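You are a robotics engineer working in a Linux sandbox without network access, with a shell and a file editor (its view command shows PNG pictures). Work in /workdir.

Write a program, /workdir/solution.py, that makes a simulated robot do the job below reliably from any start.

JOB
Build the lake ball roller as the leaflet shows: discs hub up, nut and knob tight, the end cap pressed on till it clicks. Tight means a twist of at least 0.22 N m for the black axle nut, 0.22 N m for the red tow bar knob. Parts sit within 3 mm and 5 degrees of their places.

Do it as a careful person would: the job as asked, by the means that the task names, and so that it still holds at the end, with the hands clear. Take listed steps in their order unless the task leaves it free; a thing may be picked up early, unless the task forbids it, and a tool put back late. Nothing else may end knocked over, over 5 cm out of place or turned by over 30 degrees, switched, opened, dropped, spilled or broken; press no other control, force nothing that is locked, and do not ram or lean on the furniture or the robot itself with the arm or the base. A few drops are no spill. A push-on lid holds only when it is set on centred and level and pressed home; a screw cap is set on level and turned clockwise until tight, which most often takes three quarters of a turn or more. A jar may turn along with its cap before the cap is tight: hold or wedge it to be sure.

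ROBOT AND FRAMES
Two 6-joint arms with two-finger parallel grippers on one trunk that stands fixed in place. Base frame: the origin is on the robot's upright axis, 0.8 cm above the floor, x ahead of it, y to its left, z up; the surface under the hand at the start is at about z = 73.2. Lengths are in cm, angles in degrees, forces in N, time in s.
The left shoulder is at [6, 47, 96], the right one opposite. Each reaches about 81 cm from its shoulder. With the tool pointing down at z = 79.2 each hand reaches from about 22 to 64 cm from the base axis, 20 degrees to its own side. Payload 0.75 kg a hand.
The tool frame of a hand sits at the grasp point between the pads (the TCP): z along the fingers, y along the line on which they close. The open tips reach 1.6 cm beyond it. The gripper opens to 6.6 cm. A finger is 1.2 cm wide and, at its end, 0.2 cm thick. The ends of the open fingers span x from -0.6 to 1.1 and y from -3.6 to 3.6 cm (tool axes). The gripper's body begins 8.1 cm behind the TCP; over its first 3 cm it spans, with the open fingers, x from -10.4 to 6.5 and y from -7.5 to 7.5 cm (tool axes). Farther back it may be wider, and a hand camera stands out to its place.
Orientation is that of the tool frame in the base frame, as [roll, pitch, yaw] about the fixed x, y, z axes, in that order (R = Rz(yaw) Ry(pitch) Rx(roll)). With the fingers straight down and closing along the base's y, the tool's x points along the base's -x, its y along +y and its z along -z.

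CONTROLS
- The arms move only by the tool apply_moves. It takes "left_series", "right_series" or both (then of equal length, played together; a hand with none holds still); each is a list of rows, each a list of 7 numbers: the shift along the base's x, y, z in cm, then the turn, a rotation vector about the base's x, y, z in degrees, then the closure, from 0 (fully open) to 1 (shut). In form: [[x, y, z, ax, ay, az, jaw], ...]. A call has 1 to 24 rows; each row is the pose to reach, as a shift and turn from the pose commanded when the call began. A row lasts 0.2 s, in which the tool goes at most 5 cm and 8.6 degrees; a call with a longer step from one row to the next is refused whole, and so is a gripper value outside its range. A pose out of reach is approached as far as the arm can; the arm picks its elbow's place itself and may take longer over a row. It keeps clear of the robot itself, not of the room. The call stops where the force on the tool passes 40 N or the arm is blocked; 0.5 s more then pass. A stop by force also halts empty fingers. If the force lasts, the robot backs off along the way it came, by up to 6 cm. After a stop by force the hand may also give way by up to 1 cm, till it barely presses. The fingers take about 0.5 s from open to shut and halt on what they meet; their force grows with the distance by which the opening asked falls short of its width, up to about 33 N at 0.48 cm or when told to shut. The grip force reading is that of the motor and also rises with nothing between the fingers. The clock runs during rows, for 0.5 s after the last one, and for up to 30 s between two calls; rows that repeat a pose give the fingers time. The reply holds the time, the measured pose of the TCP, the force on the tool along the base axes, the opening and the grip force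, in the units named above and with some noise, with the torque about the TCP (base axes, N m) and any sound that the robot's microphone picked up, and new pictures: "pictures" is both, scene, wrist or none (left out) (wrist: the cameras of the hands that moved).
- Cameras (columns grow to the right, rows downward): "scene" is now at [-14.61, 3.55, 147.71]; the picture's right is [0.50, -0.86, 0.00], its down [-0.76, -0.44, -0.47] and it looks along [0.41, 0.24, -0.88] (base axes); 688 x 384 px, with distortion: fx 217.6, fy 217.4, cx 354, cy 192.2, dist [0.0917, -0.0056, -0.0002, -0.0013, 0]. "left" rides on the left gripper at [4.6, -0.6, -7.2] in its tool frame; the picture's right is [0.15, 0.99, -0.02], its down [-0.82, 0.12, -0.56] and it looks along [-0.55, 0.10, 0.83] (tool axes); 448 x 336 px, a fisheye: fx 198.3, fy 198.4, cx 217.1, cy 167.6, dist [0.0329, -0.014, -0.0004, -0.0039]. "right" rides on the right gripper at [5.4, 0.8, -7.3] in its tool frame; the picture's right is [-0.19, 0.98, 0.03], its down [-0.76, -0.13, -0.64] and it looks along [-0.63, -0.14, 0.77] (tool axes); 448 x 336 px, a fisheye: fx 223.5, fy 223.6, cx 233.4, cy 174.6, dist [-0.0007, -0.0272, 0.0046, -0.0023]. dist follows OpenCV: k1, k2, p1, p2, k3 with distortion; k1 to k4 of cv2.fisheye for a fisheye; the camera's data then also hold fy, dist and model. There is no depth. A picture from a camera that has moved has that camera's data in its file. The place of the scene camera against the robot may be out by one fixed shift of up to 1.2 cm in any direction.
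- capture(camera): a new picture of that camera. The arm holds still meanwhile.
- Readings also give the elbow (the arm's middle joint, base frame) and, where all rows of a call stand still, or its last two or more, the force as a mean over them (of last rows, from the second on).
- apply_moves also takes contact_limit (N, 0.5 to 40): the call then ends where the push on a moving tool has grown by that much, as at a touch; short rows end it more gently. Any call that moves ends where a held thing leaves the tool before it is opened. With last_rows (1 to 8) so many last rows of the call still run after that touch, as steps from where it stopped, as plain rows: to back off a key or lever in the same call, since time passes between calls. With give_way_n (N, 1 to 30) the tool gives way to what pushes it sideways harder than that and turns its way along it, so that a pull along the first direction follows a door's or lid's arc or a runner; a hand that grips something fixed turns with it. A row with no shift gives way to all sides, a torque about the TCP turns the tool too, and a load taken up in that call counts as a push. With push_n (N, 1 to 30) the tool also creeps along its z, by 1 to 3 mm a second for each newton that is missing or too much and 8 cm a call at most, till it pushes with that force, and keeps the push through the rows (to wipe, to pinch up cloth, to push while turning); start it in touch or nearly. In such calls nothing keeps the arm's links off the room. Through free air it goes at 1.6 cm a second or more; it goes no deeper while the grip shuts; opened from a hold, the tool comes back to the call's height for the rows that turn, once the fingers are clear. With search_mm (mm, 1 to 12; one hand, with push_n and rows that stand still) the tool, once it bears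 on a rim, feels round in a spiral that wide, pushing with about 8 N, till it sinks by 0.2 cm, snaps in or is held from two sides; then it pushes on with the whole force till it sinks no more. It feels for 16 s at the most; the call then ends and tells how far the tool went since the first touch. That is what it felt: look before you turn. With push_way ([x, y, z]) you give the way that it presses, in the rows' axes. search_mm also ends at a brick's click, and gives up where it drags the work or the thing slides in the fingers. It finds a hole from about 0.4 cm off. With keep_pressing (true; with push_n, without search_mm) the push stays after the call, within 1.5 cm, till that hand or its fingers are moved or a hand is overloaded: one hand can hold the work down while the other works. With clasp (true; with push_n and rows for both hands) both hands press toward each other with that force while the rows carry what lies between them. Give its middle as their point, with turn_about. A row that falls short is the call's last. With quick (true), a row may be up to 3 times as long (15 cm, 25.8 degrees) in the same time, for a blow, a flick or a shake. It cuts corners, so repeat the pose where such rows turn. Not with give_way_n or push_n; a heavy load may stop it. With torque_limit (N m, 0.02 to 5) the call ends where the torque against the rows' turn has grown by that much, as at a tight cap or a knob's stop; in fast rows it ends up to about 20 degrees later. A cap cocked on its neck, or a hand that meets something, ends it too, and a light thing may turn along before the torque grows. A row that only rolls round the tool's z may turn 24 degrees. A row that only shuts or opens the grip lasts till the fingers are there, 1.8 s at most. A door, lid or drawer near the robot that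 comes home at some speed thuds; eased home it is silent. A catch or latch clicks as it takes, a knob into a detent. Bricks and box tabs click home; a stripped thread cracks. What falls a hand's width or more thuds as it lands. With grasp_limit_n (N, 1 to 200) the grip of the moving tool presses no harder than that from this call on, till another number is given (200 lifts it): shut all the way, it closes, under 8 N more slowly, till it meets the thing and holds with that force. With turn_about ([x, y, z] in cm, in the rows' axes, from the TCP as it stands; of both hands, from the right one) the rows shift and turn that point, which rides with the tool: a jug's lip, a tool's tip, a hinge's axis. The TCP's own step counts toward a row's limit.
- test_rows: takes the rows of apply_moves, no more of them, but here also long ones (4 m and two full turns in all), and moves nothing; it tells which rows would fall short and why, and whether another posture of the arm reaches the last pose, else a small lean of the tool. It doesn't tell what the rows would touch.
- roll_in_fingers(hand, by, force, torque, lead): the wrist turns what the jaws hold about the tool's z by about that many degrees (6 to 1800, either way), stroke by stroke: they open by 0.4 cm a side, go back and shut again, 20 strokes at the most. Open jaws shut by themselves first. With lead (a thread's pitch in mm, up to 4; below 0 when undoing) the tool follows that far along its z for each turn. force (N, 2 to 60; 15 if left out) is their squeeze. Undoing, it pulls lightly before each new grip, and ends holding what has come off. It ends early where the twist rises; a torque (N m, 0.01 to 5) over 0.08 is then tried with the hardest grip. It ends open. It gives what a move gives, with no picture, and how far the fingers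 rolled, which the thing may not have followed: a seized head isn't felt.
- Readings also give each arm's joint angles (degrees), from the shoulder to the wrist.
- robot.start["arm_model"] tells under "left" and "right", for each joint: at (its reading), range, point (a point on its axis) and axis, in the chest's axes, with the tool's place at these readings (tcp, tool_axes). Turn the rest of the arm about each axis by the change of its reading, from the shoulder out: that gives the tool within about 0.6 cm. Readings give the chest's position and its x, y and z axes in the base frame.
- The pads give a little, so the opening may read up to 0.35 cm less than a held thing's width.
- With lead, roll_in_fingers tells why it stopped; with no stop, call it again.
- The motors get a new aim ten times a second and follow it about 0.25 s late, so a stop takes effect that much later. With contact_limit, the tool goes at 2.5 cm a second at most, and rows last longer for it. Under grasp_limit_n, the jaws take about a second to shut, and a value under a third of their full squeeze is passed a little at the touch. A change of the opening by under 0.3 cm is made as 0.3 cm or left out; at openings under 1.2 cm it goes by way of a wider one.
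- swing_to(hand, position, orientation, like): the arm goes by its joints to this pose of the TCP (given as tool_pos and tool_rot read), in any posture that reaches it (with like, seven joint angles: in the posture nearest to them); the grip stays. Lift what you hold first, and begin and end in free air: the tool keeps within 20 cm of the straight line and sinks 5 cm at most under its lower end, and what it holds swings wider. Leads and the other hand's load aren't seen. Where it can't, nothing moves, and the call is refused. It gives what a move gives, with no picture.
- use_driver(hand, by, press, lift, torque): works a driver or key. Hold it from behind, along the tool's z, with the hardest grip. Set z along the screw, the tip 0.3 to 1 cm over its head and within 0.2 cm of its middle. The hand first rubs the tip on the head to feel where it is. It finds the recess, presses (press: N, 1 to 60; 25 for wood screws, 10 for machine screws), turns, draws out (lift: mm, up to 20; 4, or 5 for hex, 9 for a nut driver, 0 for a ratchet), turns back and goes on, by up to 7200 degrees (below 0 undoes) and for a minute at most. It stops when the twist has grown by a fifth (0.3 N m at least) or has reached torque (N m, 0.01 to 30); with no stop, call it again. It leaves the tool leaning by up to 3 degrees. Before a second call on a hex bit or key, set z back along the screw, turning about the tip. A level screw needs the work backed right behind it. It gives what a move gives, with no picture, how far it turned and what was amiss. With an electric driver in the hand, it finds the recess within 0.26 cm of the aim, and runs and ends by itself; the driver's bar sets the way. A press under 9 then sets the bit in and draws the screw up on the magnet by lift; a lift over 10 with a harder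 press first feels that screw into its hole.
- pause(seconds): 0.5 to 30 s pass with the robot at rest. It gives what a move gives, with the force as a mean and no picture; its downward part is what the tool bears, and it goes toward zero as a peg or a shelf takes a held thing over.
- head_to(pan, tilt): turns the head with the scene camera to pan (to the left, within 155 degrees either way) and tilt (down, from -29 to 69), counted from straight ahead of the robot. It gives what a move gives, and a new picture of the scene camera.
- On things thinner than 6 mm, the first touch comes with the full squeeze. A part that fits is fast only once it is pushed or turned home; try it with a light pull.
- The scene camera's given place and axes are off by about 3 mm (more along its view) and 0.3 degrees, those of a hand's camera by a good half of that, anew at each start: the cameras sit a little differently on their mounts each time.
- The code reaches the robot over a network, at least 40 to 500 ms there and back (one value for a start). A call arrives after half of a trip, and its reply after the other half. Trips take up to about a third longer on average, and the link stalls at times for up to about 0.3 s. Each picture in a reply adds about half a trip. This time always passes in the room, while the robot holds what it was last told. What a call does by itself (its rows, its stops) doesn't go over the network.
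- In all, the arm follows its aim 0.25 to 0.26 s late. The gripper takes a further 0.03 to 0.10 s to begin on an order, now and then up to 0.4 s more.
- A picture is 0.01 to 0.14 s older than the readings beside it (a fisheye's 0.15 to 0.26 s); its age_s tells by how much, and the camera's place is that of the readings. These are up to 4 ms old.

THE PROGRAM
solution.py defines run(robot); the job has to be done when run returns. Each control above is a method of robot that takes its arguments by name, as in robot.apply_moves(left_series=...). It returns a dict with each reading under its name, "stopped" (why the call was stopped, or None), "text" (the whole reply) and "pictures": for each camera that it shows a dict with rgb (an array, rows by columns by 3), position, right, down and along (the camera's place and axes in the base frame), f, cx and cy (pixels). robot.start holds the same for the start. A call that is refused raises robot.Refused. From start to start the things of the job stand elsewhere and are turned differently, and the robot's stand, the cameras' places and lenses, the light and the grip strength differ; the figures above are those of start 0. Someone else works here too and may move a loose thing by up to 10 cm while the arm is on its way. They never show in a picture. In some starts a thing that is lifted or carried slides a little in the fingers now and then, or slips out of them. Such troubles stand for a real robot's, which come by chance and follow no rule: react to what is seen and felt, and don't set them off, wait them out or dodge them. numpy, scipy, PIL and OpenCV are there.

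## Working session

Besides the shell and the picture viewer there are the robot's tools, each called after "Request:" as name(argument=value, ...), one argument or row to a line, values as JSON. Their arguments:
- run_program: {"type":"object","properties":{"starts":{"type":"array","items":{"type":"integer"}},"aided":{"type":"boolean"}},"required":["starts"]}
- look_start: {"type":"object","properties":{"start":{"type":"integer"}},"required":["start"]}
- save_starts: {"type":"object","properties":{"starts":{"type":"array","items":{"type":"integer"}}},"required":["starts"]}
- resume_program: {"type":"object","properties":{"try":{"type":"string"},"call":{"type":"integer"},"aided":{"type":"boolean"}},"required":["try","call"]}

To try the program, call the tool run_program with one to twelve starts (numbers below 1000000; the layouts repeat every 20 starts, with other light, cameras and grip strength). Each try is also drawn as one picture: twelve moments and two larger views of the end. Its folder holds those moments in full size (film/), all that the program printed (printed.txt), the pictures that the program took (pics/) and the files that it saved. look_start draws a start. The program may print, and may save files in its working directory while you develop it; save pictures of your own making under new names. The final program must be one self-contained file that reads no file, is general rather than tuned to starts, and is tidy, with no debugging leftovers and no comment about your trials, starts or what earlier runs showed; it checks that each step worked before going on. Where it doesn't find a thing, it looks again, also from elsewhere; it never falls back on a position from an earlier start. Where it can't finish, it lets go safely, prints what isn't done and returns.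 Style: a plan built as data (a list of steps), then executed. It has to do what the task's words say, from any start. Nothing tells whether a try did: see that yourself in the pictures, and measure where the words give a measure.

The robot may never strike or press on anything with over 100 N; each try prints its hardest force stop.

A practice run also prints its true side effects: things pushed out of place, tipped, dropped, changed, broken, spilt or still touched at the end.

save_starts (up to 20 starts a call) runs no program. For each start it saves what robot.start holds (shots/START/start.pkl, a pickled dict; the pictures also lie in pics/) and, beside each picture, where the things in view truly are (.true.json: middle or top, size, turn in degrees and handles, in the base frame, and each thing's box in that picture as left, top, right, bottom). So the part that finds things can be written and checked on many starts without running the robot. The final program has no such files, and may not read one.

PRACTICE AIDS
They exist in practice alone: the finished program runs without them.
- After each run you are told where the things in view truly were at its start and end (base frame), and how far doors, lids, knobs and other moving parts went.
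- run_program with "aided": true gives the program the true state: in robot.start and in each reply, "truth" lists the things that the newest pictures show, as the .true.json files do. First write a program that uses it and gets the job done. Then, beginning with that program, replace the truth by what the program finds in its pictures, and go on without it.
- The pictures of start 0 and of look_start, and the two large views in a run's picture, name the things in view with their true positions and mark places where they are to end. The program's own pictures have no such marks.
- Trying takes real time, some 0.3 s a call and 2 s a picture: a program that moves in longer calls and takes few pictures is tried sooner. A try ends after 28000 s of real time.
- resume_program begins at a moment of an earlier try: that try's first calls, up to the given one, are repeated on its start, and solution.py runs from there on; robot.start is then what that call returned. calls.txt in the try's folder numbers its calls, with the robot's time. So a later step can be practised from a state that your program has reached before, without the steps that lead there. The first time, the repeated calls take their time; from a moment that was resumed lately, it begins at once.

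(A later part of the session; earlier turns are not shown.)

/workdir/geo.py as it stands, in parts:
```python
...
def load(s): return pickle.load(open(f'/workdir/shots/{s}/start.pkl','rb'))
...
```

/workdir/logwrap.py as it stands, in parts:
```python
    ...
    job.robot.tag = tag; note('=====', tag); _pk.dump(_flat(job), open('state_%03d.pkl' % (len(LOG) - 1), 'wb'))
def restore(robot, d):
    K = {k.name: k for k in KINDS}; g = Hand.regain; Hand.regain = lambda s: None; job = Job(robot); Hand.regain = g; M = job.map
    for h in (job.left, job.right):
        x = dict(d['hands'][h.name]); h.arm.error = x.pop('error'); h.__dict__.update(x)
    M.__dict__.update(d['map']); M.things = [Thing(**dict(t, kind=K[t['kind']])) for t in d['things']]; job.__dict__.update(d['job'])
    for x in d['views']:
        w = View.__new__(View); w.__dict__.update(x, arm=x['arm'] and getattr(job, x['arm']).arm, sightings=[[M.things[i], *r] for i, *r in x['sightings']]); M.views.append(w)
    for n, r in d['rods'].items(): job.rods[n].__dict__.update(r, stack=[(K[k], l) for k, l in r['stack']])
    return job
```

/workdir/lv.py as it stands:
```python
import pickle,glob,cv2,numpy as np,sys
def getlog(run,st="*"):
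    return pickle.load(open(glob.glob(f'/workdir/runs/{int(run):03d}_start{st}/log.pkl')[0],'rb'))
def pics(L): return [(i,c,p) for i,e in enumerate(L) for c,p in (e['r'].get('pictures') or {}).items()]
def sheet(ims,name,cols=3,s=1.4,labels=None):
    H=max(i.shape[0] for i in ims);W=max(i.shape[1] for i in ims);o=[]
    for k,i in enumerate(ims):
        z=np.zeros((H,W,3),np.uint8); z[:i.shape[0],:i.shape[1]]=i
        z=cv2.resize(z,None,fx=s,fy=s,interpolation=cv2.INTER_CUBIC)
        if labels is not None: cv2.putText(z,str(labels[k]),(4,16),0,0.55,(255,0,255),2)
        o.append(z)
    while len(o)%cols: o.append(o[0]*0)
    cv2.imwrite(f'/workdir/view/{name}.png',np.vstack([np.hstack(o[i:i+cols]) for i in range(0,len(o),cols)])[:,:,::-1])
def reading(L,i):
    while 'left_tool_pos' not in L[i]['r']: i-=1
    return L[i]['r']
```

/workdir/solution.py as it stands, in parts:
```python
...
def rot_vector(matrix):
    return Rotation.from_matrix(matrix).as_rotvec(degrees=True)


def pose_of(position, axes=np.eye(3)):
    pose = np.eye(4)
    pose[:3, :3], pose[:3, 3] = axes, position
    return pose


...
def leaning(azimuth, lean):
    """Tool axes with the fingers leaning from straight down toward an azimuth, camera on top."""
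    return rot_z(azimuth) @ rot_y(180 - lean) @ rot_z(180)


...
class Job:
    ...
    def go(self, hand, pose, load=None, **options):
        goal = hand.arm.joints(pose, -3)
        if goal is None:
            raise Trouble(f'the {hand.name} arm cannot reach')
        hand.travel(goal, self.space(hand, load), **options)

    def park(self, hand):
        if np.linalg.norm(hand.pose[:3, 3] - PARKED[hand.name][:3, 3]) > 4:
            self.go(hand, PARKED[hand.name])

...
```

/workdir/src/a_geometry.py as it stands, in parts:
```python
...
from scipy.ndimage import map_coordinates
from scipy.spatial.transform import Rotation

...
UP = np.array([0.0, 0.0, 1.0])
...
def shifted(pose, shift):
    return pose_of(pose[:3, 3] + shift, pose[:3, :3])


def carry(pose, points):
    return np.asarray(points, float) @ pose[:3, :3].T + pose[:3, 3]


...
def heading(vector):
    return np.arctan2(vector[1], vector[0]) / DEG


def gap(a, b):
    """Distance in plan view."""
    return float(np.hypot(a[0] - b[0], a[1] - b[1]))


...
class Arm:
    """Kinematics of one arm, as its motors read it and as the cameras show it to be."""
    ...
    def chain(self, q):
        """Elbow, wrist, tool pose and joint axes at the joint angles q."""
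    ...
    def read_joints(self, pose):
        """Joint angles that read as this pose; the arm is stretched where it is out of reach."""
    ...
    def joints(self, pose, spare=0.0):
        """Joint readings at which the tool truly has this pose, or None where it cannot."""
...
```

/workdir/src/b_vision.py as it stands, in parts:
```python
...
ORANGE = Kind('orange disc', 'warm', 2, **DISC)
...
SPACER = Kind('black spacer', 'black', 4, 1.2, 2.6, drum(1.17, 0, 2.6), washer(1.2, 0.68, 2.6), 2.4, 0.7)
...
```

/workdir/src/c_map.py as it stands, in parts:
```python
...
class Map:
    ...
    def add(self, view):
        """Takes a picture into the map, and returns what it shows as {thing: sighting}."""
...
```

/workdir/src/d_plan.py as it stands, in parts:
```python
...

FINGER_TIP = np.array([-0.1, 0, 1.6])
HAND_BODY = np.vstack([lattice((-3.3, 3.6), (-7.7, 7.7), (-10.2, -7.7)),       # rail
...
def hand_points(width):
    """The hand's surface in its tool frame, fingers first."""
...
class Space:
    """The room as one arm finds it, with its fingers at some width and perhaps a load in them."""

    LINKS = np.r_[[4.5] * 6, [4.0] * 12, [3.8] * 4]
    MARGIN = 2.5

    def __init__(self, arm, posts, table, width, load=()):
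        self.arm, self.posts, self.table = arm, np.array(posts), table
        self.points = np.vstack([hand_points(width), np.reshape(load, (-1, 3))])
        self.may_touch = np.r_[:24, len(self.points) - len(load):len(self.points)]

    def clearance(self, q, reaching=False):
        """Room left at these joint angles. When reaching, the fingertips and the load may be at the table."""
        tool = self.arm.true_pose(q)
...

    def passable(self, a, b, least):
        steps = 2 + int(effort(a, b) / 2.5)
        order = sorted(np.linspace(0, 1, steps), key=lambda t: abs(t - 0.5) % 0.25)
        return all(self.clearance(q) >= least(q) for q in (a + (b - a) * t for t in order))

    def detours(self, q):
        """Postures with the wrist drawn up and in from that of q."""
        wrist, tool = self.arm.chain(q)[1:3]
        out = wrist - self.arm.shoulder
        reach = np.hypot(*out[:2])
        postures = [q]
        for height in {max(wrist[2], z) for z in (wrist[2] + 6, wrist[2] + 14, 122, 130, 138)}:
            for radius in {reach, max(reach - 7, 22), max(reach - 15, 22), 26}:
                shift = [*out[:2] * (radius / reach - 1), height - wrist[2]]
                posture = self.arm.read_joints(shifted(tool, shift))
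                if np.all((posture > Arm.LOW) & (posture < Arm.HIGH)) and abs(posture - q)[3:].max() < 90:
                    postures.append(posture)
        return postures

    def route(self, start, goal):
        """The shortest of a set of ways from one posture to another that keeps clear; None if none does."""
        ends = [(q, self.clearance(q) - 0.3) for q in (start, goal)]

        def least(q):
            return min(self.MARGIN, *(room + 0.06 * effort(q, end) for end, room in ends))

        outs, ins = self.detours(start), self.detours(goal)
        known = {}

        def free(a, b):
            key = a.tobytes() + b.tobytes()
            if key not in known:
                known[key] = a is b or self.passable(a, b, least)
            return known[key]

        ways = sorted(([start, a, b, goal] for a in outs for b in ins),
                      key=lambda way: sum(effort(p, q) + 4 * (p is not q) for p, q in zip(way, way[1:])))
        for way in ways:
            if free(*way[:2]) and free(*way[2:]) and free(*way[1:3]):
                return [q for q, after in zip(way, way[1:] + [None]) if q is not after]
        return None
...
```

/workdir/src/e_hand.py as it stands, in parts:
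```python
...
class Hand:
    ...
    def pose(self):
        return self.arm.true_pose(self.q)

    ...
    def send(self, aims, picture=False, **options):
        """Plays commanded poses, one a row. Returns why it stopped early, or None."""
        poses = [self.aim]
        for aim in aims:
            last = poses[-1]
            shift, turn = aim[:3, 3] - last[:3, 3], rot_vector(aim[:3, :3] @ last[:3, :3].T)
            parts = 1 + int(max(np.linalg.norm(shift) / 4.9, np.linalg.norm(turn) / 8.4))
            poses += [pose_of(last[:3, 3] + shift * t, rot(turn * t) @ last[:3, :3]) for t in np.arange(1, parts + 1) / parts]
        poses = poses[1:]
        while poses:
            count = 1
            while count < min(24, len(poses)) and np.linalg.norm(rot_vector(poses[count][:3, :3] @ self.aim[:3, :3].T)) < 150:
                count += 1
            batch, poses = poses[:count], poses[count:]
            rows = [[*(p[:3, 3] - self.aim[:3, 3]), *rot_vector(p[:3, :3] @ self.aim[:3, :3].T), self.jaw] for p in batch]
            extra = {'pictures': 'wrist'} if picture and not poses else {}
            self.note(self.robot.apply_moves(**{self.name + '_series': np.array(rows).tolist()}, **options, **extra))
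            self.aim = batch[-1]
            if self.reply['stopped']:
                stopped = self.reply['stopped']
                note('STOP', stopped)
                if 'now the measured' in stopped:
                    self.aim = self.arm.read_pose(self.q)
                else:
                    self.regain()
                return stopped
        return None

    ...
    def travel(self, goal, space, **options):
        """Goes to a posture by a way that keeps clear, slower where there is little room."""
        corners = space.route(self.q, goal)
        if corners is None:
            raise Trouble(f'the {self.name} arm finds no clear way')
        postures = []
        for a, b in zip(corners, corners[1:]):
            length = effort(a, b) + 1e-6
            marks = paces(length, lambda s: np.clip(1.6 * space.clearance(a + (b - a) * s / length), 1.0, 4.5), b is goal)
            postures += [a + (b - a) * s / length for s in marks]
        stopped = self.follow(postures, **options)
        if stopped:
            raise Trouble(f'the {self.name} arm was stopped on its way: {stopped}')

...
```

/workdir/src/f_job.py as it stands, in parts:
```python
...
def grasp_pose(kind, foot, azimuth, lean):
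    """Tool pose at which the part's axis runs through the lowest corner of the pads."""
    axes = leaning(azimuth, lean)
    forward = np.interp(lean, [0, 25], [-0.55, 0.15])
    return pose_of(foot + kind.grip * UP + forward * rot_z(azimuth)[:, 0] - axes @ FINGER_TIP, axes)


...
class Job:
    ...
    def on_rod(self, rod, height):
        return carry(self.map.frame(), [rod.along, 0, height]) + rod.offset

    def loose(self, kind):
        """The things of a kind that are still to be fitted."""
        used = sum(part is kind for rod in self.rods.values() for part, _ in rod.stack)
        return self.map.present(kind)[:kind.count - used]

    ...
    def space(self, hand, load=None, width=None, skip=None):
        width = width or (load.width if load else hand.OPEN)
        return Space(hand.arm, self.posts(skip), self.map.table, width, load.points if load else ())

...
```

```bash
cd /workdir && cat > t1.py <<'E'
from dev import *
L=getlog(10,7)
for i in (24,25,26,33,34,37):
    print(i,L[i]['name'],{k:(v if k[-6:]!='series' else len(v)) for k,v in L[i]['k'].items()})
    t=L[i]['r']['text'].split('\n')
    print('\n'.join(l[:400] for l in t if not l.startswith(('right','chest','head'))))
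E
OMP_NUM_THREADS=1 python3 t1.py
```

```text
24 apply_moves {'left_series': 17, 'pictures': 'wrist'}
time: 103.9
left_tool_pos: [29.92, 6.92, 82.83]
left_tool_rot: [-179.5, -37.1, 45.1]
left_force: [1.2, -1.5, 3.3]
left_mean force: [1.05, -2.26, 3.29]
left_moment: [0.18, 0.09, 0.09]
left_width: 4.99
left_grip_force: 0.1
left_joint angles: [72.3, 43.8, 0.0, 75.7, -32.5, 81.7, -51.5]
left_elbow: [13.61, 23.12, 113.51]
left joints allow a turn about the tool's z of: [120.0, -220.0]
25 apply_moves {'left_series': 8}
time: 105.5
left_tool_pos: [29.92, 6.87, 81.22]
left_tool_rot: [-179.5, -37.1, 45.0]
left_force: [1.1, -3.0, 3.0]
left_moment: [0.21, 0.06, 0.12]
left_width: 4.99
left_grip_force: 0.1
left_joint angles: [72.4, 45.6, 0.0, 75.8, -32.7, 80.2, -50.5]
left_elbow: [13.81, 22.6, 112.69]
left hand out of reach, approached as far as the arm can: row 2 (row 2: the arm would meet the robot's body; short by 0.9 cm and 0.0 degrees)
left joints allow a turn about the tool's z of: [0.0, -220.0]
26 apply_moves {'left_series': 9}
time: 108.2
left_tool_pos: [29.82, 7.16, 80.81]
left_tool_rot: [-178.5, -37.2, 44.7]
left_force: [-2.4, 8.3, 2.0]
left_moment: [0.23, 0.1, 0.15]
left_width: 4.99
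left_grip_force: 0.0
left_joint angles: [72.2, 45.9, 0.0, 76.1, -32.4, 80.2, -50.6]
left_elbow: [13.81, 22.49, 112.6]
left joints allow a turn about the tool's z of: [0.0, -220.0]
33 apply_moves {'left_series': 9}
time: 125.4
left_tool_pos: [48.47, 39.43, 117.7]
left_tool_rot: [-173.6, -34.8, 15.3]
left_force: [7.6, -4.5, 6.7]
left_moment: [-0.03, 0.26, 0.11]
left_width: 0.0
left_grip_force: 25.5
left_joint angles: [21.6, -0.6, 0.0, 75.3, -25.8, 80.9, -142.6]
left_elbow: [11.19, 44.91, 126.08]
left joints allow a turn about the tool's z of: [30.0, -310.0]
34 apply_moves {'left_series': 10}
time: 128.2
left_tool_pos: [47.57, 39.03, 110.4]
left_tool_rot: [-174.2, -36.0, 15.9]
left_force: [1.5, -0.3, 3.8]
left_moment: [0.07, 0.26, 0.13]
left_width: 0.0
left_grip_force: 24.8
left_joint angles: [23.0, -4.5, 0.0, 94.4, -29.0, 67.1, -133.3]
left_elbow: [9.3, 45.6, 126.41]
left joints allow a turn about the tool's z of: [40.0, -300.0]
37 apply_moves {'left_series': 12, 'contact_limit': 7, 'pictures': 'wrist'}
time: 135.1
left_tool_pos: [47.83, 38.42, 108.69]
left_tool_rot: [-176.7, -35.1, 17.7]
left_force: [1.1, -1.4, 1.0]
left_moment: [-0.05, 0.04, 0.02]
left_width: 0.0
left_grip_force: 25.6
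left_joint angles: [22.9, -3.8, 0.0, 96.4, -27.7, 64.2, -131.4]
left_elbow: [9.6, 45.51, 126.29]
left joints allow a turn about the tool's z of: [40.0, -300.0]
stopped in row 1 (left hand): the force on the tool changed by as much as was asked; the commanded pose now lies on the row's line, as far along as the tool got
```

```bash
cd /workdir && ls runs/010_start7/film && python3 -c "
import cv2
im=cv2.imread('runs/010_start7/film.png'); print(im.shape)
import glob
f=sorted(glob.glob('runs/010_start7/film/*'))
a=[cv2.imread(x) for x in f]; print([x.shape for x in a])
cv2.imwrite('view/a.png',cv2.hconcat([a[3],a[4]]))
"
```

```text
00_0s.png
01_19s.png
02_30s.png
03_47s.png
04_66s.png
05_83s.png
06_104s.png
07_121s.png
08_159s.png
09_208s.png
10_253s.png
11_290s.png
(1000, 1280, 3)
[(400, 640, 3), (400, 640, 3), (400, 640, 3), (400, 640, 3), (400, 640, 3), (400, 640, 3), (400, 640, 3), (400, 640, 3), (400, 640, 3), (400, 640, 3), (400, 640, 3), (400, 640, 3)]
```

View /workdir/view/a.png

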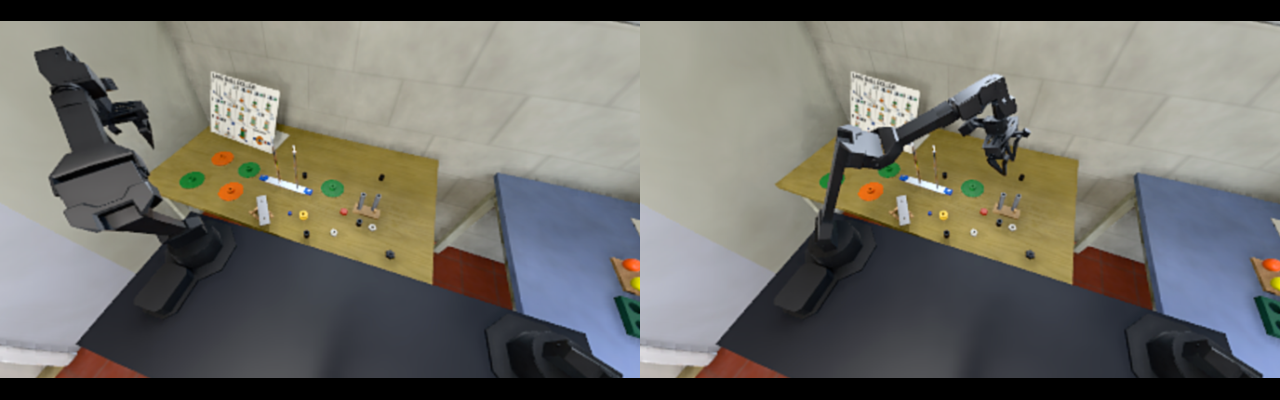

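```bash
cd /workdir && cat > exp.py <<'E'

def run(robot):
    import re
    job = Job(robot); hand = job.left
    job.park(job.right)
    job.go(hand, pose_of([34, 20, 110], leaning(180, 0)))
    out = []
    def probe(poses):
        rows = [[*(p[:3, 3] - hand.aim[:3, 3]), *rot_vector(p[:3, :3] @ hand.aim[:3, :3].T), 0] for p in poses]
        r = robot.test_rows(left_series=np.array(rows).tolist())
        out.append(([p for p in poses], r['text'], {k: v for k, v in r.items() if k != 'text'}))
    for x in (8, 12, 14, 16, 18, 20, 22, 24, 26):
        probe([pose_of([x, 10, z], leaning(180, 0)) for z in np.r_[105, 98, np.arange(94, 73, -1.0)]])
    for az in (0, 45, -45, 90, -90):
        for lean in (20, 35):
            for x in (26, 29, 32, 35):
                if az == 0 or abs(az) == 45 or x < 30:
                    probe([pose_of([x, 10, z], leaning(az, lean)) for z in np.r_[105, 98, np.arange(94, 73, -1.0)]])
    import pickle; pickle.dump(out, open('probe.pkl', 'wb'))
E
cat src/[a-f]_*.py exp.py logwrap.py > solution.py
```

```text
(no output)
```

Request:
run_program(
  starts=[7],
  aided=true,
)

```text
start 7: the program ran to its end; ended at 23 s after 45 calls; force stops 0; side effects: none; picture: runs/011_start7/film.png
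truly, at the start (base frame, cm): white bush middle [29.8, 7.5, 75.1], turned 20.0 degrees; orange disc middle [55.0, 74.3, 75.4], turned -85.0 degrees; black spacer middle [65.7, -6.8, 75.9], turned 68.0 degrees; green disc middle [51.7, 57.3, 75.4], turned -173.0 degrees; black spacer middle [37.1, -1.3, 75.9], turned -2.0 degrees; green disc middle [52.9, 14.1, 75.4], turned 21.0 degrees; black spacer middle [25.5, 17.4, 75.9], turned 103.0 degrees; green disc middle [37.0, 78.8, 75.4], turned -92.0 degrees; black spacer middle [55.8, 28.9, 75.9], turned 85.0 degrees; orange disc middle [36.5, 58.1, 75.4], turned 3.0 degrees; white bush middle [36.9, -6.8, 75.1], turned -100.0 degrees; grey sleeve middle [44.6, -0.1, 80.3], turned 13.0 degrees; yellow rope bobbin middle [33.5, 21.7, 75.7], turned 95.0 degrees; grey sleeve middle [45.8, -5.8, 80.3], turned 171.0 degrees; side bar middle [30.4, 38.6, 76.5], turned -147.0 degrees; black axle nut middle [27.2, -14.3, 75.6], turned -145.0 degrees
truly, at the end (base frame, cm): white bush middle [29.8, 7.5, 75.1], turned 20.0 degrees; orange disc middle [55.0, 74.3, 75.4], turned -85.0 degrees; black spacer middle [65.7, -6.8, 75.9], turned 68.0 degrees; green disc middle [51.7, 57.3, 75.4], turned -173.0 degrees; black spacer middle [37.1, -1.3, 75.9], turned -2.0 degrees; green disc middle [52.9, 14.1, 75.4], turned 21.0 degrees; black spacer middle [25.5, 17.4, 75.9], turned 103.0 degrees; green disc middle [37.0, 78.8, 75.4], turned -92.0 degrees; black spacer middle [55.8, 28.9, 75.9], turned 85.0 degrees; orange disc middle [36.5, 58.1, 75.4], turned 3.0 degrees; white bush middle [36.9, -6.8, 75.1], turned -100.0 degrees; grey sleeve middle [44.6, -0.1, 80.3], turned 13.0 degrees; yellow rope bobbin middle [33.5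, 21.7, 75.7], turned 95.0 degrees; grey sleeve middle [45.8, -5.8, 80.3], turned 171.0 degrees; side bar middle [30.4, 38.6, 76.5], turned -147.0 degrees; black axle nut middle [27.2, -14.3, 75.6], turned -145.0 degrees
```

```bash
cd /workdir && cat > t1.py <<'E'
from dev import *
P=pickle.load(open('runs/011_start7/probe.pkl','rb'))
print(P[2][1][:700]); print(P[2][2])
for poses,t,r in P:
    m=re.search(r'row (\d+)[^;\n]*?robot\'s body; short by ([\d.]+)',t)
    z=poses[0][:3,2]
    s='x %.0f az %.0f lean %.0f'%(poses[0][0,3],heading(z) if abs(z[2])<.999 else 180,np.degrees(np.arccos(-z[2])))
    if m:
        p=shifted(poses[int(m[1])-1],float(m[2])*UP); pts=carry(p,hand_points(6.6))
        o=[]
        for xe in (14,16,18,20,22):
            k=pts[:,0]<xe
            o.append(pts[k,2].min() if k.any() else 0)
        print(s,'z %.1f'%p[2,3],'minx %.1f'%pts[:,0].min(),np.array(o))
    else: print(s,'-','minx %.1f'%carry(poses[-1],hand_points(6.6))[:,0].min(),t[:70].replace('\n',' '))
E
OMP_NUM_THREADS=1 python3 t1.py
```

```text
left hand would fall short: row 13, 14, 15, 16, 17, 18, 19, 20, 21, 22, 23 (row 13: the arm would meet the robot's body; short by 1.3 cm and 0.0 degrees; no clear posture reaches the last pose from here)
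{'stopped': None, 'left hand would fall short': "row 13, 14, 15, 16, 17, 18, 19, 20, 21, 22, 23 (row 13: the arm would meet the robot's body; short by 1.3 cm and 0.0 degrees; no clear posture reaches the last pose from here)", 'truth': [{'name': 'white bush', 'centre': [29.8, 7.5, 75.1], 'size': [2.8, 2.8, 1.2], 'yaw': 20.0, 'tilt': 0, 'foot_top_z': [74.5, 75.7]}, {'name': 'orange disc', 'centre': [55.0, 74.3, 75.4], 'size': [11.0, 11.0, 1.7], 'yaw': -85.0, 'tilt': 0, 'foot_top_z': [74.5, 76.2]}, {'name': 'black spacer', 'centre': [65.7, -6.8, 75.9], 'size': [2.4, 2.4, 2.6], 'yaw': 68.0, 'tilt': 0, 'foot_top_z': [74.5, 77.2]}, {'name': 'green disc', 'centre': [51.7, 57.3, 75.4], 'size': [11.0, 11.0, 1.7], 'yaw': -173.0, 'tilt': 0, 'foot_top_z': [74.5, 76.2]}, {'name': 'black spacer', 'centre': [37.1, -1.3, 75.9], 'size': [2.4, 2.4, 2.6], 'yaw': -2.0, 'tilt': 0, 'foot_top_z': [74.5, 77.2]}, {'name': 'green disc', 'centre': [52.9, 14.1, 75.4], 'size': [11.0, 11.0, 1.7], 'yaw': 21.0, 'tilt': 0, 'foot_top_z': [74.5, 76.2]}, {'name': 'black spacer', 'centre': [25.5, 17.4, 75.9], 'size': [2.4, 2.4, 2.6], 'yaw': 103.0, 'tilt': 0, 'foot_top_z': [74.5, 77.2]}, {'name': 'green disc', 'centre': [37.0, 78.8, 75.4], 'size': [11.0, 11.0, 1.7], 'yaw': -92.0, 'tilt': 0, 'foot_top_z': [74.5, 76.2]}, {'name': 'black spacer', 'centre': [55.8, 28.9, 75.9], 'size': [2.4, 2.4, 2.6], 'yaw': 85.0, 'tilt': 0, 'foot_top_z': [74.5, 77.2]}, {'name': 'orange disc', 'centre': [36.5, 58.1, 75.4], 'size': [11.0, 11.0, 1.7], 'yaw': 3.0, 'tilt': 0, 'foot_top_z': [74.5, 76.2]}, {'name': 'white bush', 'centre': [36.9, -6.8, 75.1], 'size': [2.8, 2.8, 1.2], 'yaw': -100.0, 'tilt': 0, 'foot_top_z': [74.5, 75.7]}, {'name': 'grey sleeve', 'centre': [44.6, -0.1, 80.3], 'size': [2.0, 2.0, 9.6], 'yaw': 13.0, 'tilt':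 0, 'foot_top_z': [75.5, 85.1]}, {'name': 'yellow rope bobbin', 'centre': [33.5, 21.7, 75.7], 'size': [3.4, 3.4, 2.4], 'yaw': 95.0, 'tilt': 0, 'foot_top_z': [74.5, 76.9]}, {'name': 'grey sleeve', 'centre': [45.8, -5.8, 80.3], 'size': [2.0, 2.0, 9.6], 'yaw': 171.0, 'tilt': 0, 'foot_top_z': [75.5, 85.1]}, {'name': 'side bar', 'centre': [30.4, 38.6, 76.5], 'size': [15.2, 4.0, 0.8], 'yaw': -147.0, 'tilt': 0, 'foot_top_z': [76.1, 76.9]}, {'name': 'black axle nut', 'centre': [27.2, -14.3, 75.6], 'size': [3.5, 3.1, 2.1], 'yaw': -145.0, 'tilt': 0, 'foot_top_z': [74.5, 76.6]}], 'pictures': {}}
x 8 az 180 lean 0 z 85.3 minx 0.8 [83.7 83.7 83.7 83.7 83.7]
x 12 az 180 lean 0 z 85.3 minx 4.8 [83.7 83.7 83.7 83.7 83.7]
x 14 az 180 lean 0 z 85.3 minx 6.8 [83.7 83.7 83.7 83.7 83.7]
x 16 az 180 lean 0 z 85.3 minx 8.8 [87.1 83.7 83.7 83.7 83.7]
x 18 az 180 lean 0 z 85.3 minx 10.8 [92.5 87.1 83.7 83.7 83.7]
x 20 az 180 lean 0 z 79.5 minx 12.8 [86.7 86.7 81.3 77.9 77.9]
x 22 az 180 lean 0 z 76.6 minx 14.8 [ 0.  83.8 83.8 78.4 75. ]
x 24 az 180 lean 0 z 75.5 minx 16.8 [ 0.   0.  82.7 82.7 77.3]
x 26 az 180 lean 0 - minx 18.8 every row is in reach
x 26 az 0 lean 20 - minx 10.4 left hand would fall short: row 1, 2, 3, 4, 5, 6, 7, 8, 9, 10, 11, 12,
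x 29 az 0 lean 20 - minx 13.4 left hand would fall short: row 1, 2, 3, 4, 5, 6, 7, 8, 9, 10, 11, 12,
x 32 az 0 lean 20 - minx 16.4 left hand would fall short: row 1, 2, 3, 4, 5, 6, 7, 8, 9, 10, 11, 12,
x 35 az 0 lean 20 - minx 19.4 left hand would fall short: row 1, 2, 3, 4, 5, 6, 7, 8, 9, 10, 11, 12,
x 26 az 0 lean 35 - minx 8.5 left hand would fall short: row 1, 2, 3, 4, 5, 6, 7, 8, 9, 10, 11, 12,
x 29 az 0 lean 35 - minx 11.5 left hand would fall short: row 1, 2, 3, 4, 5, 6, 7, 8, 9, 10, 11, 12,
x 32 az 0 lean 35 - minx 14.5 left hand would fall short: row 1, 2, 3, 4, 5, 6, 7, 8, 9, 10, 11, 12,
x 35 az 0 lean 35 - minx 17.5 left hand would fall short: row 1, 2, 3, 4, 5, 6, 7, 8, 9, 10, 11, 12,
x 26 az 45 lean 20 z 78.4 minx 13.1 [84.87 83.49 83.49 81.99 79.58]
x 29 az 45 lean 20 z 76.8 minx 16.1 [ 0.    0.   81.89 81.89 80.39]
x 32 az 45 lean 20 - minx 19.1 every row is in reach
x 35 az 45 lean 20 - minx 22.1 every row is in reach
x 26 az 45 lean 35 z 81.9 minx 11.8 [83.17 83.17 83.17 83.17 82.52]
x 29 az 45 lean 35 z 81.5 minx 14.8 [ 0.   85.17 82.77 82.77 82.77]
x 32 az 45 lean 35 - minx 17.8 every row is in reach
x 35 az 45 lean 35 - minx 20.8 every row is in reach
x 26 az -45 lean 20 - minx 13.1 left hand would fall short: row 1, 2, 3, 4, 5, 6, 7, 8, 9, 10, 11, 12,
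x 29 az -45 lean 20 - minx 16.1 left hand would fall short: row 1, 2, 3, 4, 5, 6, 7, 8, 9, 10, 11, 12,
x 32 az -45 lean 20 - minx 19.1 left hand would fall short: row 1, 2, 3, 4, 5, 6, 7, 8, 9, 10, 11, 12,
x 35 az -45 lean 20 - minx 22.1 left hand would fall short: row 1, 2, 3, 4, 5, 6, 7, 8, 9, 10, 11, 12,
x 26 az -45 lean 35 - minx 11.8 left hand would fall short: row 1, 2, 3, 4, 5, 6, 7, 8, 9, 10, 11, 12,
x 29 az -45 lean 35 - minx 14.8 left hand would fall short: row 1, 2, 3, 4, 5, 6, 7, 8, 9, 10, 11, 12,
x 32 az -45 lean 35 - minx 17.8 left hand would fall short: row 1, 2, 3, 4, 5, 6, 7, 8, 9, 10, 11, 12,
x 35 az -45 lean 35 - minx 20.8 left hand would fall short: row 1, 2, 3, 4, 5, 6, 7, 8, 9, 10, 11, 12,
x 26 az 90 lean 20 - minx 18.3 every row is in reach
x 29 az 90 lean 20 - minx 21.3 every row is in reach
x 26 az 90 lean 35 - minx 18.3 left hand would fall short: row 1 (row 1: joint 5 at its end (1 is at 
x 29 az 90 lean 35 - minx 21.3 left hand would fall short: row 1 (row 1: joint 5 at its end (1 is at 
x 26 az -90 lean 20 - minx 18.3 every row is in reach
x 29 az -90 lean 20 - minx 21.3 every row is in reach
x 26 az -90 lean 35 - minx 18.3 every row is in reach
x 29 az -90 lean 35 - minx 21.3 every row is in reach
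```

```bash
cd /workdir && cat >> dev.py <<'E'
def note(*a): print(*[np.round(x,2) if isinstance(x,(np.ndarray,float)) else x for x in a])
_src=open('/workdir/logwrap.py').read(); exec(_src[_src.index('def restore'):])
class Fake:
    def __init__(s,start): s.start=start
def fakejob(run,s,call):
    L=getlog(run,s); d=pickle.load(open(f'/workdir/runs/{run:03d}_start{s}/state_{call:03d}.pkl','rb'))
    return restore(Fake(L[0]['r']),d),L
E
cat > t1.py <<'E'
from dev import *
for s,c,kind,az in ((0,42,ORANGE,12),(4,93,SPACER,312)):
    job,L=fakejob(10,s,c); h=job.left
    th=min(job.loose(kind),key=lambda t:gap(t.place,{0:(60.7,11.7),4:(57.2,2.8)}[s]))
    goal=h.arm.joints(shifted(grasp_pose(kind,job.map.pose(th)[:3,3],az,35),6*UP))
    sp=job.space(h)
    print(h.q,goal,sp.clearance(h.q),sp.clearance(goal),job.on_rod(job.rods['axle'],0),job.on_rod(job.rods['tow bar'],0))
    t=time.time(); [sp.clearance(goal) for _ in range(100)]; print((time.time()-t)*10,'ms',len(sp.points),len(sp.posts))
    for d in sp.detours(goal): print(d,np.array([sp.clearance(goal+(d-goal)*t) for t in np.linspace(0,1,8)]))
E
OMP_NUM_THREADS=1 python3 t1.py
```

```text
[  36.84   -2.48   99.85  -27.3    59.11 -122.77] [  40.8    56.02   54.04  -33.59   51.3  -108.82] 9.833784409865462 1.4912373327764732 [54.63 29.38 72.98] [53.58 20.14 72.98]
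0.529792308807373 ms 424 27
[  40.8    56.02   54.04  -33.59   51.3  -108.82] [1.49 1.49 1.49 1.49 1.49 1.49 1.49 1.49]
[  40.8    36.04   27.8   -25.6    92.11 -132.38] [1.49 1.66 1.5  2.59 4.29 7.09 9.3  9.86]
[  40.8   -18.29  101.32  -26.57   74.84 -123.92] [ 1.49 -0.17 -0.41  0.84  6.15 10.98 14.76 14.69]
[  40.8    11.82   66.96  -26.12   78.66 -125.86] [ 1.49  0.84  0.2   1.06  2.49  6.2  10.67 13.56]
[  40.8    51.24   51.47  -30.78   57.53 -113.64] [1.49 1.52 1.54 1.56 1.56 1.55 1.54 1.51]
[  40.8    36.03   80.12  -36.65   46.32 -104.17] [ 1.49  0.86  0.2  -0.39  0.21 -0.16 -0.1  -0.12]
[ 40.8    0.25 138.13 -57.44  30.81 -78.  ] [ 1.49 -0.19 -0.19 -0.36  1.45  4.86  9.99  5.67]
[ 40.8   23.   103.26 -43.82  38.57 -94.49] [ 1.49  0.26  0.16 -0.45 -0.2  -0.    0.5   2.23]
[  40.8   -14.44   81.99  -25.58   88.76 -130.78] [ 1.49  0.13  0.63  3.85 10.07 14.12 14.68 14.78]
[  40.8    20.2    37.83  -25.8    97.35 -134.91] [ 1.49  1.29  1.78  3.3   7.13 10.9  11.76 12.53]
[  40.8    48.4    41.45  -27.59   68.76 -120.65] [1.49 1.67 1.78 1.84 1.85 1.8  1.92 2.92]
[  40.8    30.36   73.78  -31.26   56.29 -112.75] [ 1.49  0.97  0.35 -0.26  0.17  0.21 -0.03 -0.16]
[  40.8   -11.12  131.21  -39.09   43.21 -100.74] [ 1.49 -0.38 -0.27  1.12  2.24  5.43 10.38  9.15]
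[  40.8    15.58   97.48  -35.01   48.81 -106.61] [ 1.49  0.37 -0.03 -0.25 -0.35  0.76  2.93  2.4 ]
[  40.8    28.36   57.03  -26.88   72.74 -122.82] [1.49 1.21 0.76 0.68 1.61 1.84 3.63 5.99]
[  40.8   -18.11  116.49  -29.49   61.27 -116.16] [ 1.49 -0.27 -0.01  0.84  2.7   6.85 12.02 14.69]
[  40.8    10.84   83.67  -28.54   64.65 -118.27] [ 1.49  0.59 -0.13  0.16  0.04  0.68  4.66  6.87]
[  35.54    7.79   84.46  -23.27   56.85 -138.51] [ 40.16  52.92  57.68   7.72  32.03 165.73] 9.932251989364444 1.439747175151336 [60.14 24.23 73.96] [59.21 14.97 73.96]
0.5843377113342285 ms 424 27
[ 40.16  52.92  57.68   7.72  32.03 165.73] [1.44 1.44 1.44 1.44 1.44 1.44 1.44 1.44]
[ 40.16 -18.29 101.3    4.74  59.47 169.87] [ 1.44  1.81  3.72  6.75 10.31 14.37 14.76 14.67]
[ 40.16  33.55  81.98   8.98  27.15 164.28] [1.44 1.56 1.7  1.83 1.98 2.14 2.31 2.77]
[ 40.16  48.33  54.6    6.41  39.64 167.34] [1.44 1.44 1.44 1.44 1.44 1.44 1.44 1.45]
[ 40.16  28.16  75.05   6.45  39.37 167.29] [1.44 1.55 1.67 1.82 1.96 2.32 3.72 4.81]
[ 40.16  13.35  98.22   7.93  31.07 165.47] [1.44 1.66 1.92 2.22 3.05 5.18 7.15 9.4 ]
[ 40.16 -12.41 129.77   9.58  25.35 163.61] [ 1.44  1.85  2.39  5.24  8.91 13.14 13.24  9.68]
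[ 40.16  45.63  44.25   5.14  52.63 169.15] [1.44 1.43 1.41 1.42 1.42 1.44 1.46 2.01]
[ 40.16  26.38  60.24   4.94  55.87 169.51] [1.44 1.53 1.64 1.81 3.03 4.6  6.38 8.34]
[ 40.16   9.32  85.73   5.55  47.48 168.53] [ 1.44  1.65  1.89  2.76  4.98  6.75  8.63 11.28]
[ 40.16 -18.11 116.47   5.87  44.19 168.07] [ 1.44  1.82  2.77  5.89  9.28 13.44 14.76 14.68]
```

```bash
cd /workdir
cat > t1.py <<'E'
from dev import *
ims=[]
for s in range(20,30):
    L=getlog(8,s)
    i,c,p=[x for x in pics(L) if x[1]=='scene' and x[0]>0][0]
    ims.append(p['rgb'][20:300,60:520])
sheet(ims,'a',cols=4,s=0.85,labels=list(range(20,30)))
E
rm -f view/a.png; OMP_NUM_THREADS=1 python3 t1.py
```

```text
(no output)
```

View /workdir/view/a.png

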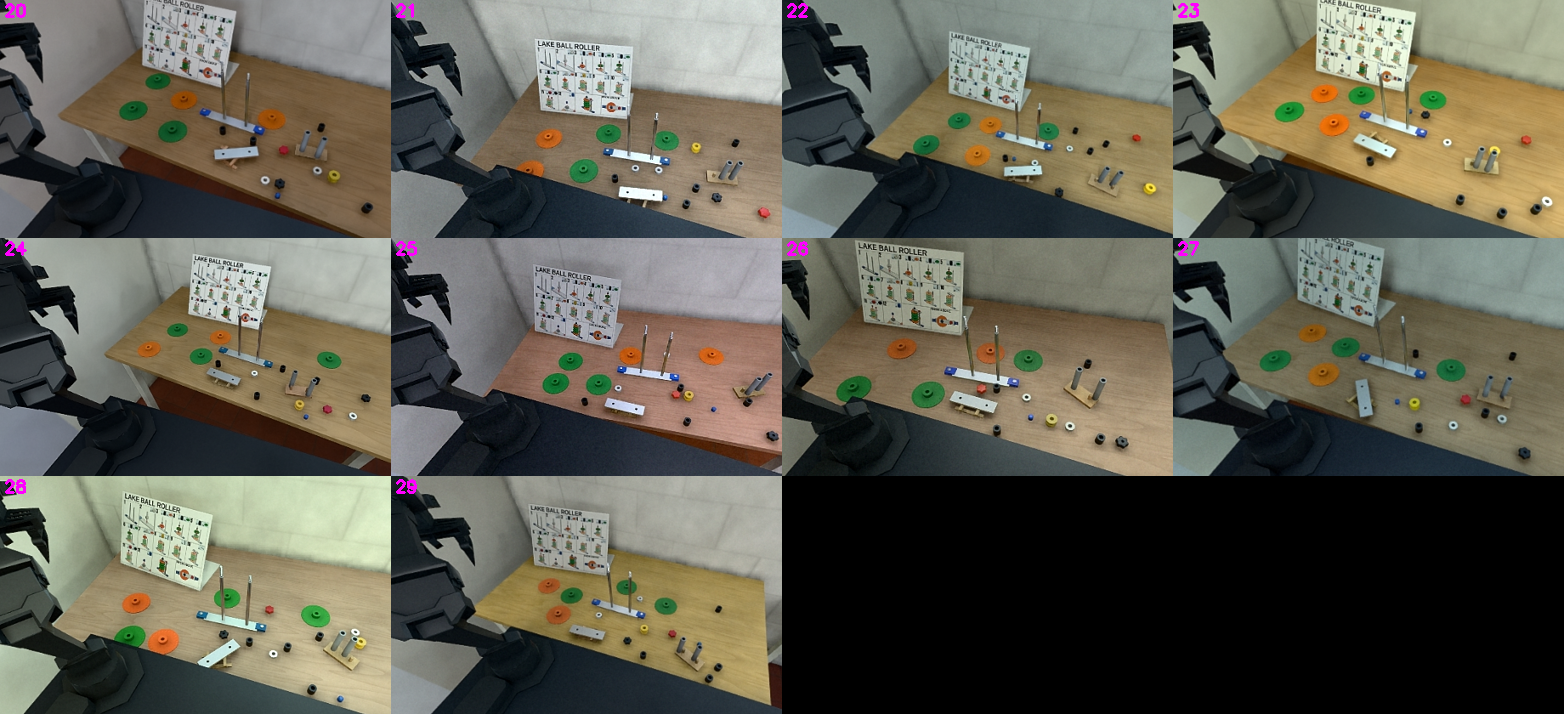

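```bash
cd /workdir && cat > t1.py <<'E'
from dev import *
L=getlog(10,4)
ims=[];lab=[]
for i,c,p in pics(L):
    if i in (42,44,47,51,54,56,60): ims.append(p['rgb']); lab.append(i)
sheet(ims,'a',cols=4,s=0.9,labels=lab)
for i in (44,47,54,56,58,59):
    r=L[i]['r']; print(i,r['left_tool_pos'],r['left_force'],[l for l in r['text'].split('\n') if not l.startswith(('left','right','chest','head','time'))])
E
rm -f view/a.png; OMP_NUM_THREADS=1 python3 t1.py
```

```text
44 [59.82, 23.29, 102.75] [-6.2, 4.3, -3.5] ["stopped in row 5 (left hand): the force on the tool changed by as much as was asked; the commanded pose now lies on the row's line, as far along as the tool got"]
47 [59.76, 23.16, 94.49] [2.5, -2.6, 3.8] []
54 [59.69, 23.01, 85.86] [2.5, -3.1, 3.4] []
56 [59.61, 22.97, 85.73] [1.3, 0.1, -0.3] ["stopped in row 4 (left hand): the force on the tool changed by as much as was asked; the commanded pose now lies on the row's line, as far along as the tool got"]
58 [59.56, 22.99, 85.37] [0.6, -0.9, 1.8] []
59 [59.97, 23.21, 102.49] [0.4, -0.9, -5.1] []
```

View /workdir/view/a.png

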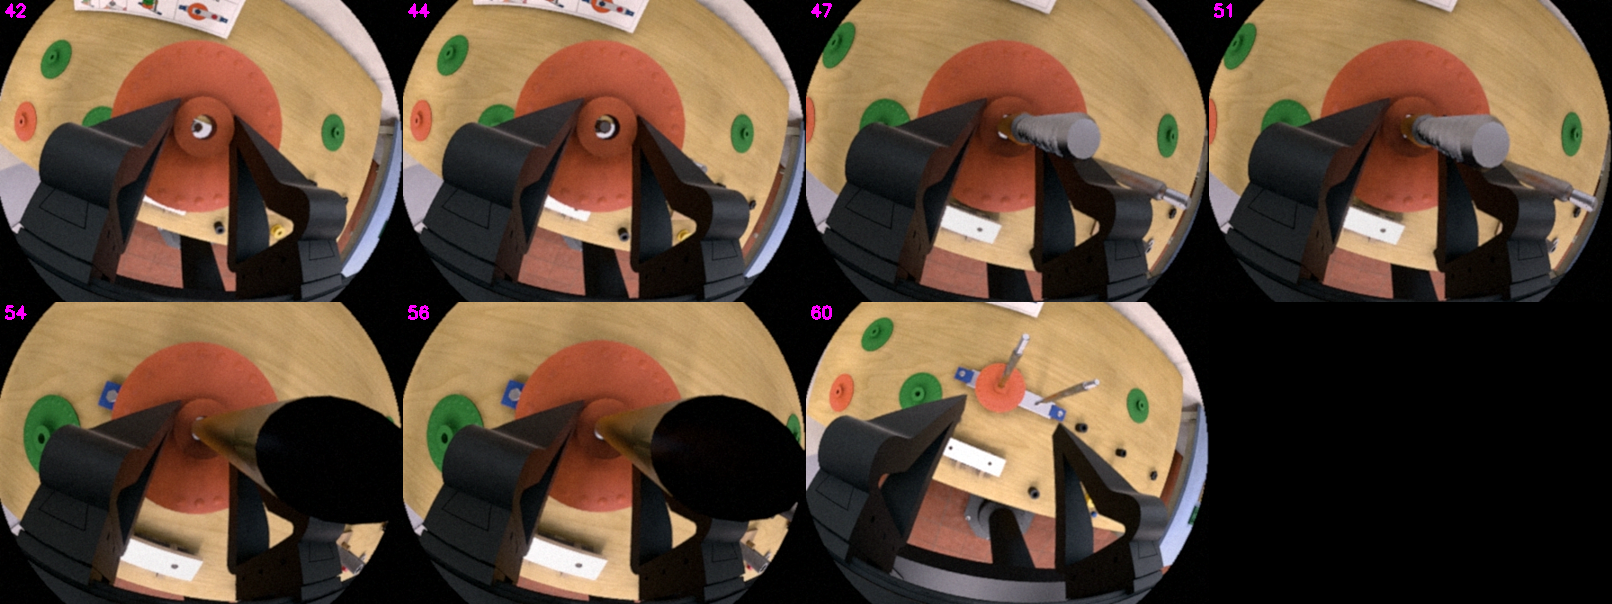

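```bash
cd /workdir && python3 - <<'E'
import re
p='src/d_plan.py'; s=open(p).read()
a=s.index('    def passable'); 
s=s[:a]+'''    def passable(self, a, b, least):
        steps = 2 + int(effort(a, b) / 1.8)
        order = sorted(np.linspace(0, 1, steps), key=lambda t: abs(t - 0.5) % 0.25)
        return all(self.clearance(q) >= least(q) for q in (a + (b - a) * t for t in order))

    def detours(self, q):
        """Postures with the wrist drawn up and in from that of q."""
        wrist, tool = self.arm.chain(q)[1:3]
        out = wrist - self.arm.shoulder
        reach = np.hypot(*out[:2])
        for height in {max(wrist[2], z) for z in (wrist[2] + 6, wrist[2] + 14, 122, 130, 138)}:
            for radius in {reach, max(reach - 7, 22), max(reach - 15, 22), 26}:
                yield self.arm.read_joints(shifted(tool, [*out[:2] * (radius / reach - 1), height - wrist[2]]))

    def route(self, start, goal):
        """Corners of a short way between two postures that keeps clear; None if there is none."""
        ends = [(q, self.clearance(q) - 0.3) for q in (start, goal)]
        nodes, chance = [start, goal, *self.detours(start), *self.detours(goal)], np.random.default_rng(0)
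        for margin, growth, extra in ((2.5, 0.06, 0), (2.0, 0.03, 80), (1.0, 0.01, 80), (0.5, 0.0, 160)):
            def least(q):
                return min(margin, *(room + growth * effort(q, end) for end, room in ends))

            spread = chance.uniform(2, 22, (extra, 1)) / EFFORT
            nodes += list(np.resize([start, goal], (extra, 6)) + spread * chance.normal(0, 0.5, (extra, 6)))
            usable = nodes[:2] + [q for q in nodes[2:] if np.all((q > Arm.LOW) & (q < Arm.HIGH)) and self.clearance(q) >= least(q)]
            way = self.shortest(np.array(usable), least)
            if way:
                return way
        return None

    def shortest(self, nodes, least):
        """The cheapest chain of clear, straight moves from the first posture to the second."""
        cost, clear = np.linalg.norm((nodes[:, None] - nodes) * EFFORT, axis=2) + 4, set()
        while True:
            length, before = dijkstra(cost, indices=0, return_predecessors=True)
            if np.isinf(length[1]):
                return None
            way = [1]
            while way[0]:
                way.insert(0, before[way[0]])
            moves = list(zip(way, way[1:]))
            for a, b in moves[-1:] + moves[:-1]:
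                if (a, b) not in clear and not self.passable(nodes[a], nodes[b], least):
                    cost[a, b] = cost[b, a] = np.inf
                    break
                clear.add((a, b))
            else:
                return list(nodes[way])


def effort(a, b):
    """About how far the hand's points go from one posture to another."""
    return float(np.linalg.norm((a - b) * EFFORT))
'''
s=s.replace("    MARGIN = 2.5\n","")
s=s.replace("FINGER_TIP = np","EFFORT = np.array([0.9, 0.9, 0.65, 0.35, 0.4, 0.25])     # cm that a degree of each joint moves the hand\nFINGER_TIP = np")
open(p,'w').write(s)
p='src/a_geometry.py'; s=open(p).read()
s=s.replace("from scipy.spatial","from scipy.sparse.csgraph import dijkstra\nfrom scipy.spatial")
open(p,'w').write(s)
p='src/e_hand.py'; s=open(p).read()
s=s.replace('''            if self.reply['stopped']:
                stopped = self.reply['stopped']
''','''            stopped = self.reply['stopped'] or next((line for line in self.reply if 'out of reach' in line), None)
            if stopped:
''')
s=s.replace('''        for a, b in zip(corners, corners[1:]):''','''        for a, b in zip(corners, corners[1:]):''').replace("b is goal)","b is corners[-1])")
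open(p,'w').write(s)
E
cat > t1.py <<'E'
from dev import *
print([k for k in getlog(10,7)[25]['r'] if 'reach' in k])
for s,c,kind,az in ((0,42,ORANGE,12),(4,93,SPACER,312)):
    job,L=fakejob(10,s,c); h=job.left
    th=min(job.loose(kind),key=lambda t:gap(t.place,{0:(60.7,11.7),4:(57.2,2.8)}[s]))
    goal=h.arm.joints(shifted(grasp_pose(kind,job.map.pose(th)[:3,3],az,35),6*UP))
    sp=job.space(h)
    t=time.time(); w=sp.route(h.q,goal); print(time.time()-t); print(np.array(w))
    print([round(min(sp.clearance(a+(b-a)*t) for t in np.linspace(0,1,40)),2) for a,b in zip(w,w[1:])])
E
OMP_NUM_THREADS=1 python3 t1.py
```

```text
['left hand out of reach, approached as far as the arm can']
0.4682655334472656
[[  36.84   -2.48   99.85  -27.3    59.11 -122.77]
 [  40.8    28.36   57.03  -26.88   72.74 -122.82]
 [  43.61   54.09   54.92  -31.57   49.87 -105.12]
 [  40.8    56.02   54.04  -33.59   51.3  -108.82]]
[np.float64(5.99), np.float64(1.79), np.float64(1.49)]
0.20911574363708496
[[  35.54    7.79   84.46  -23.27   56.85 -138.51]
 [  40.16  -18.29  101.3     4.74   59.47  169.87]
 [  40.16   52.92   57.68    7.72   32.03  165.73]]
[np.float64(9.93), np.float64(1.44)]
```

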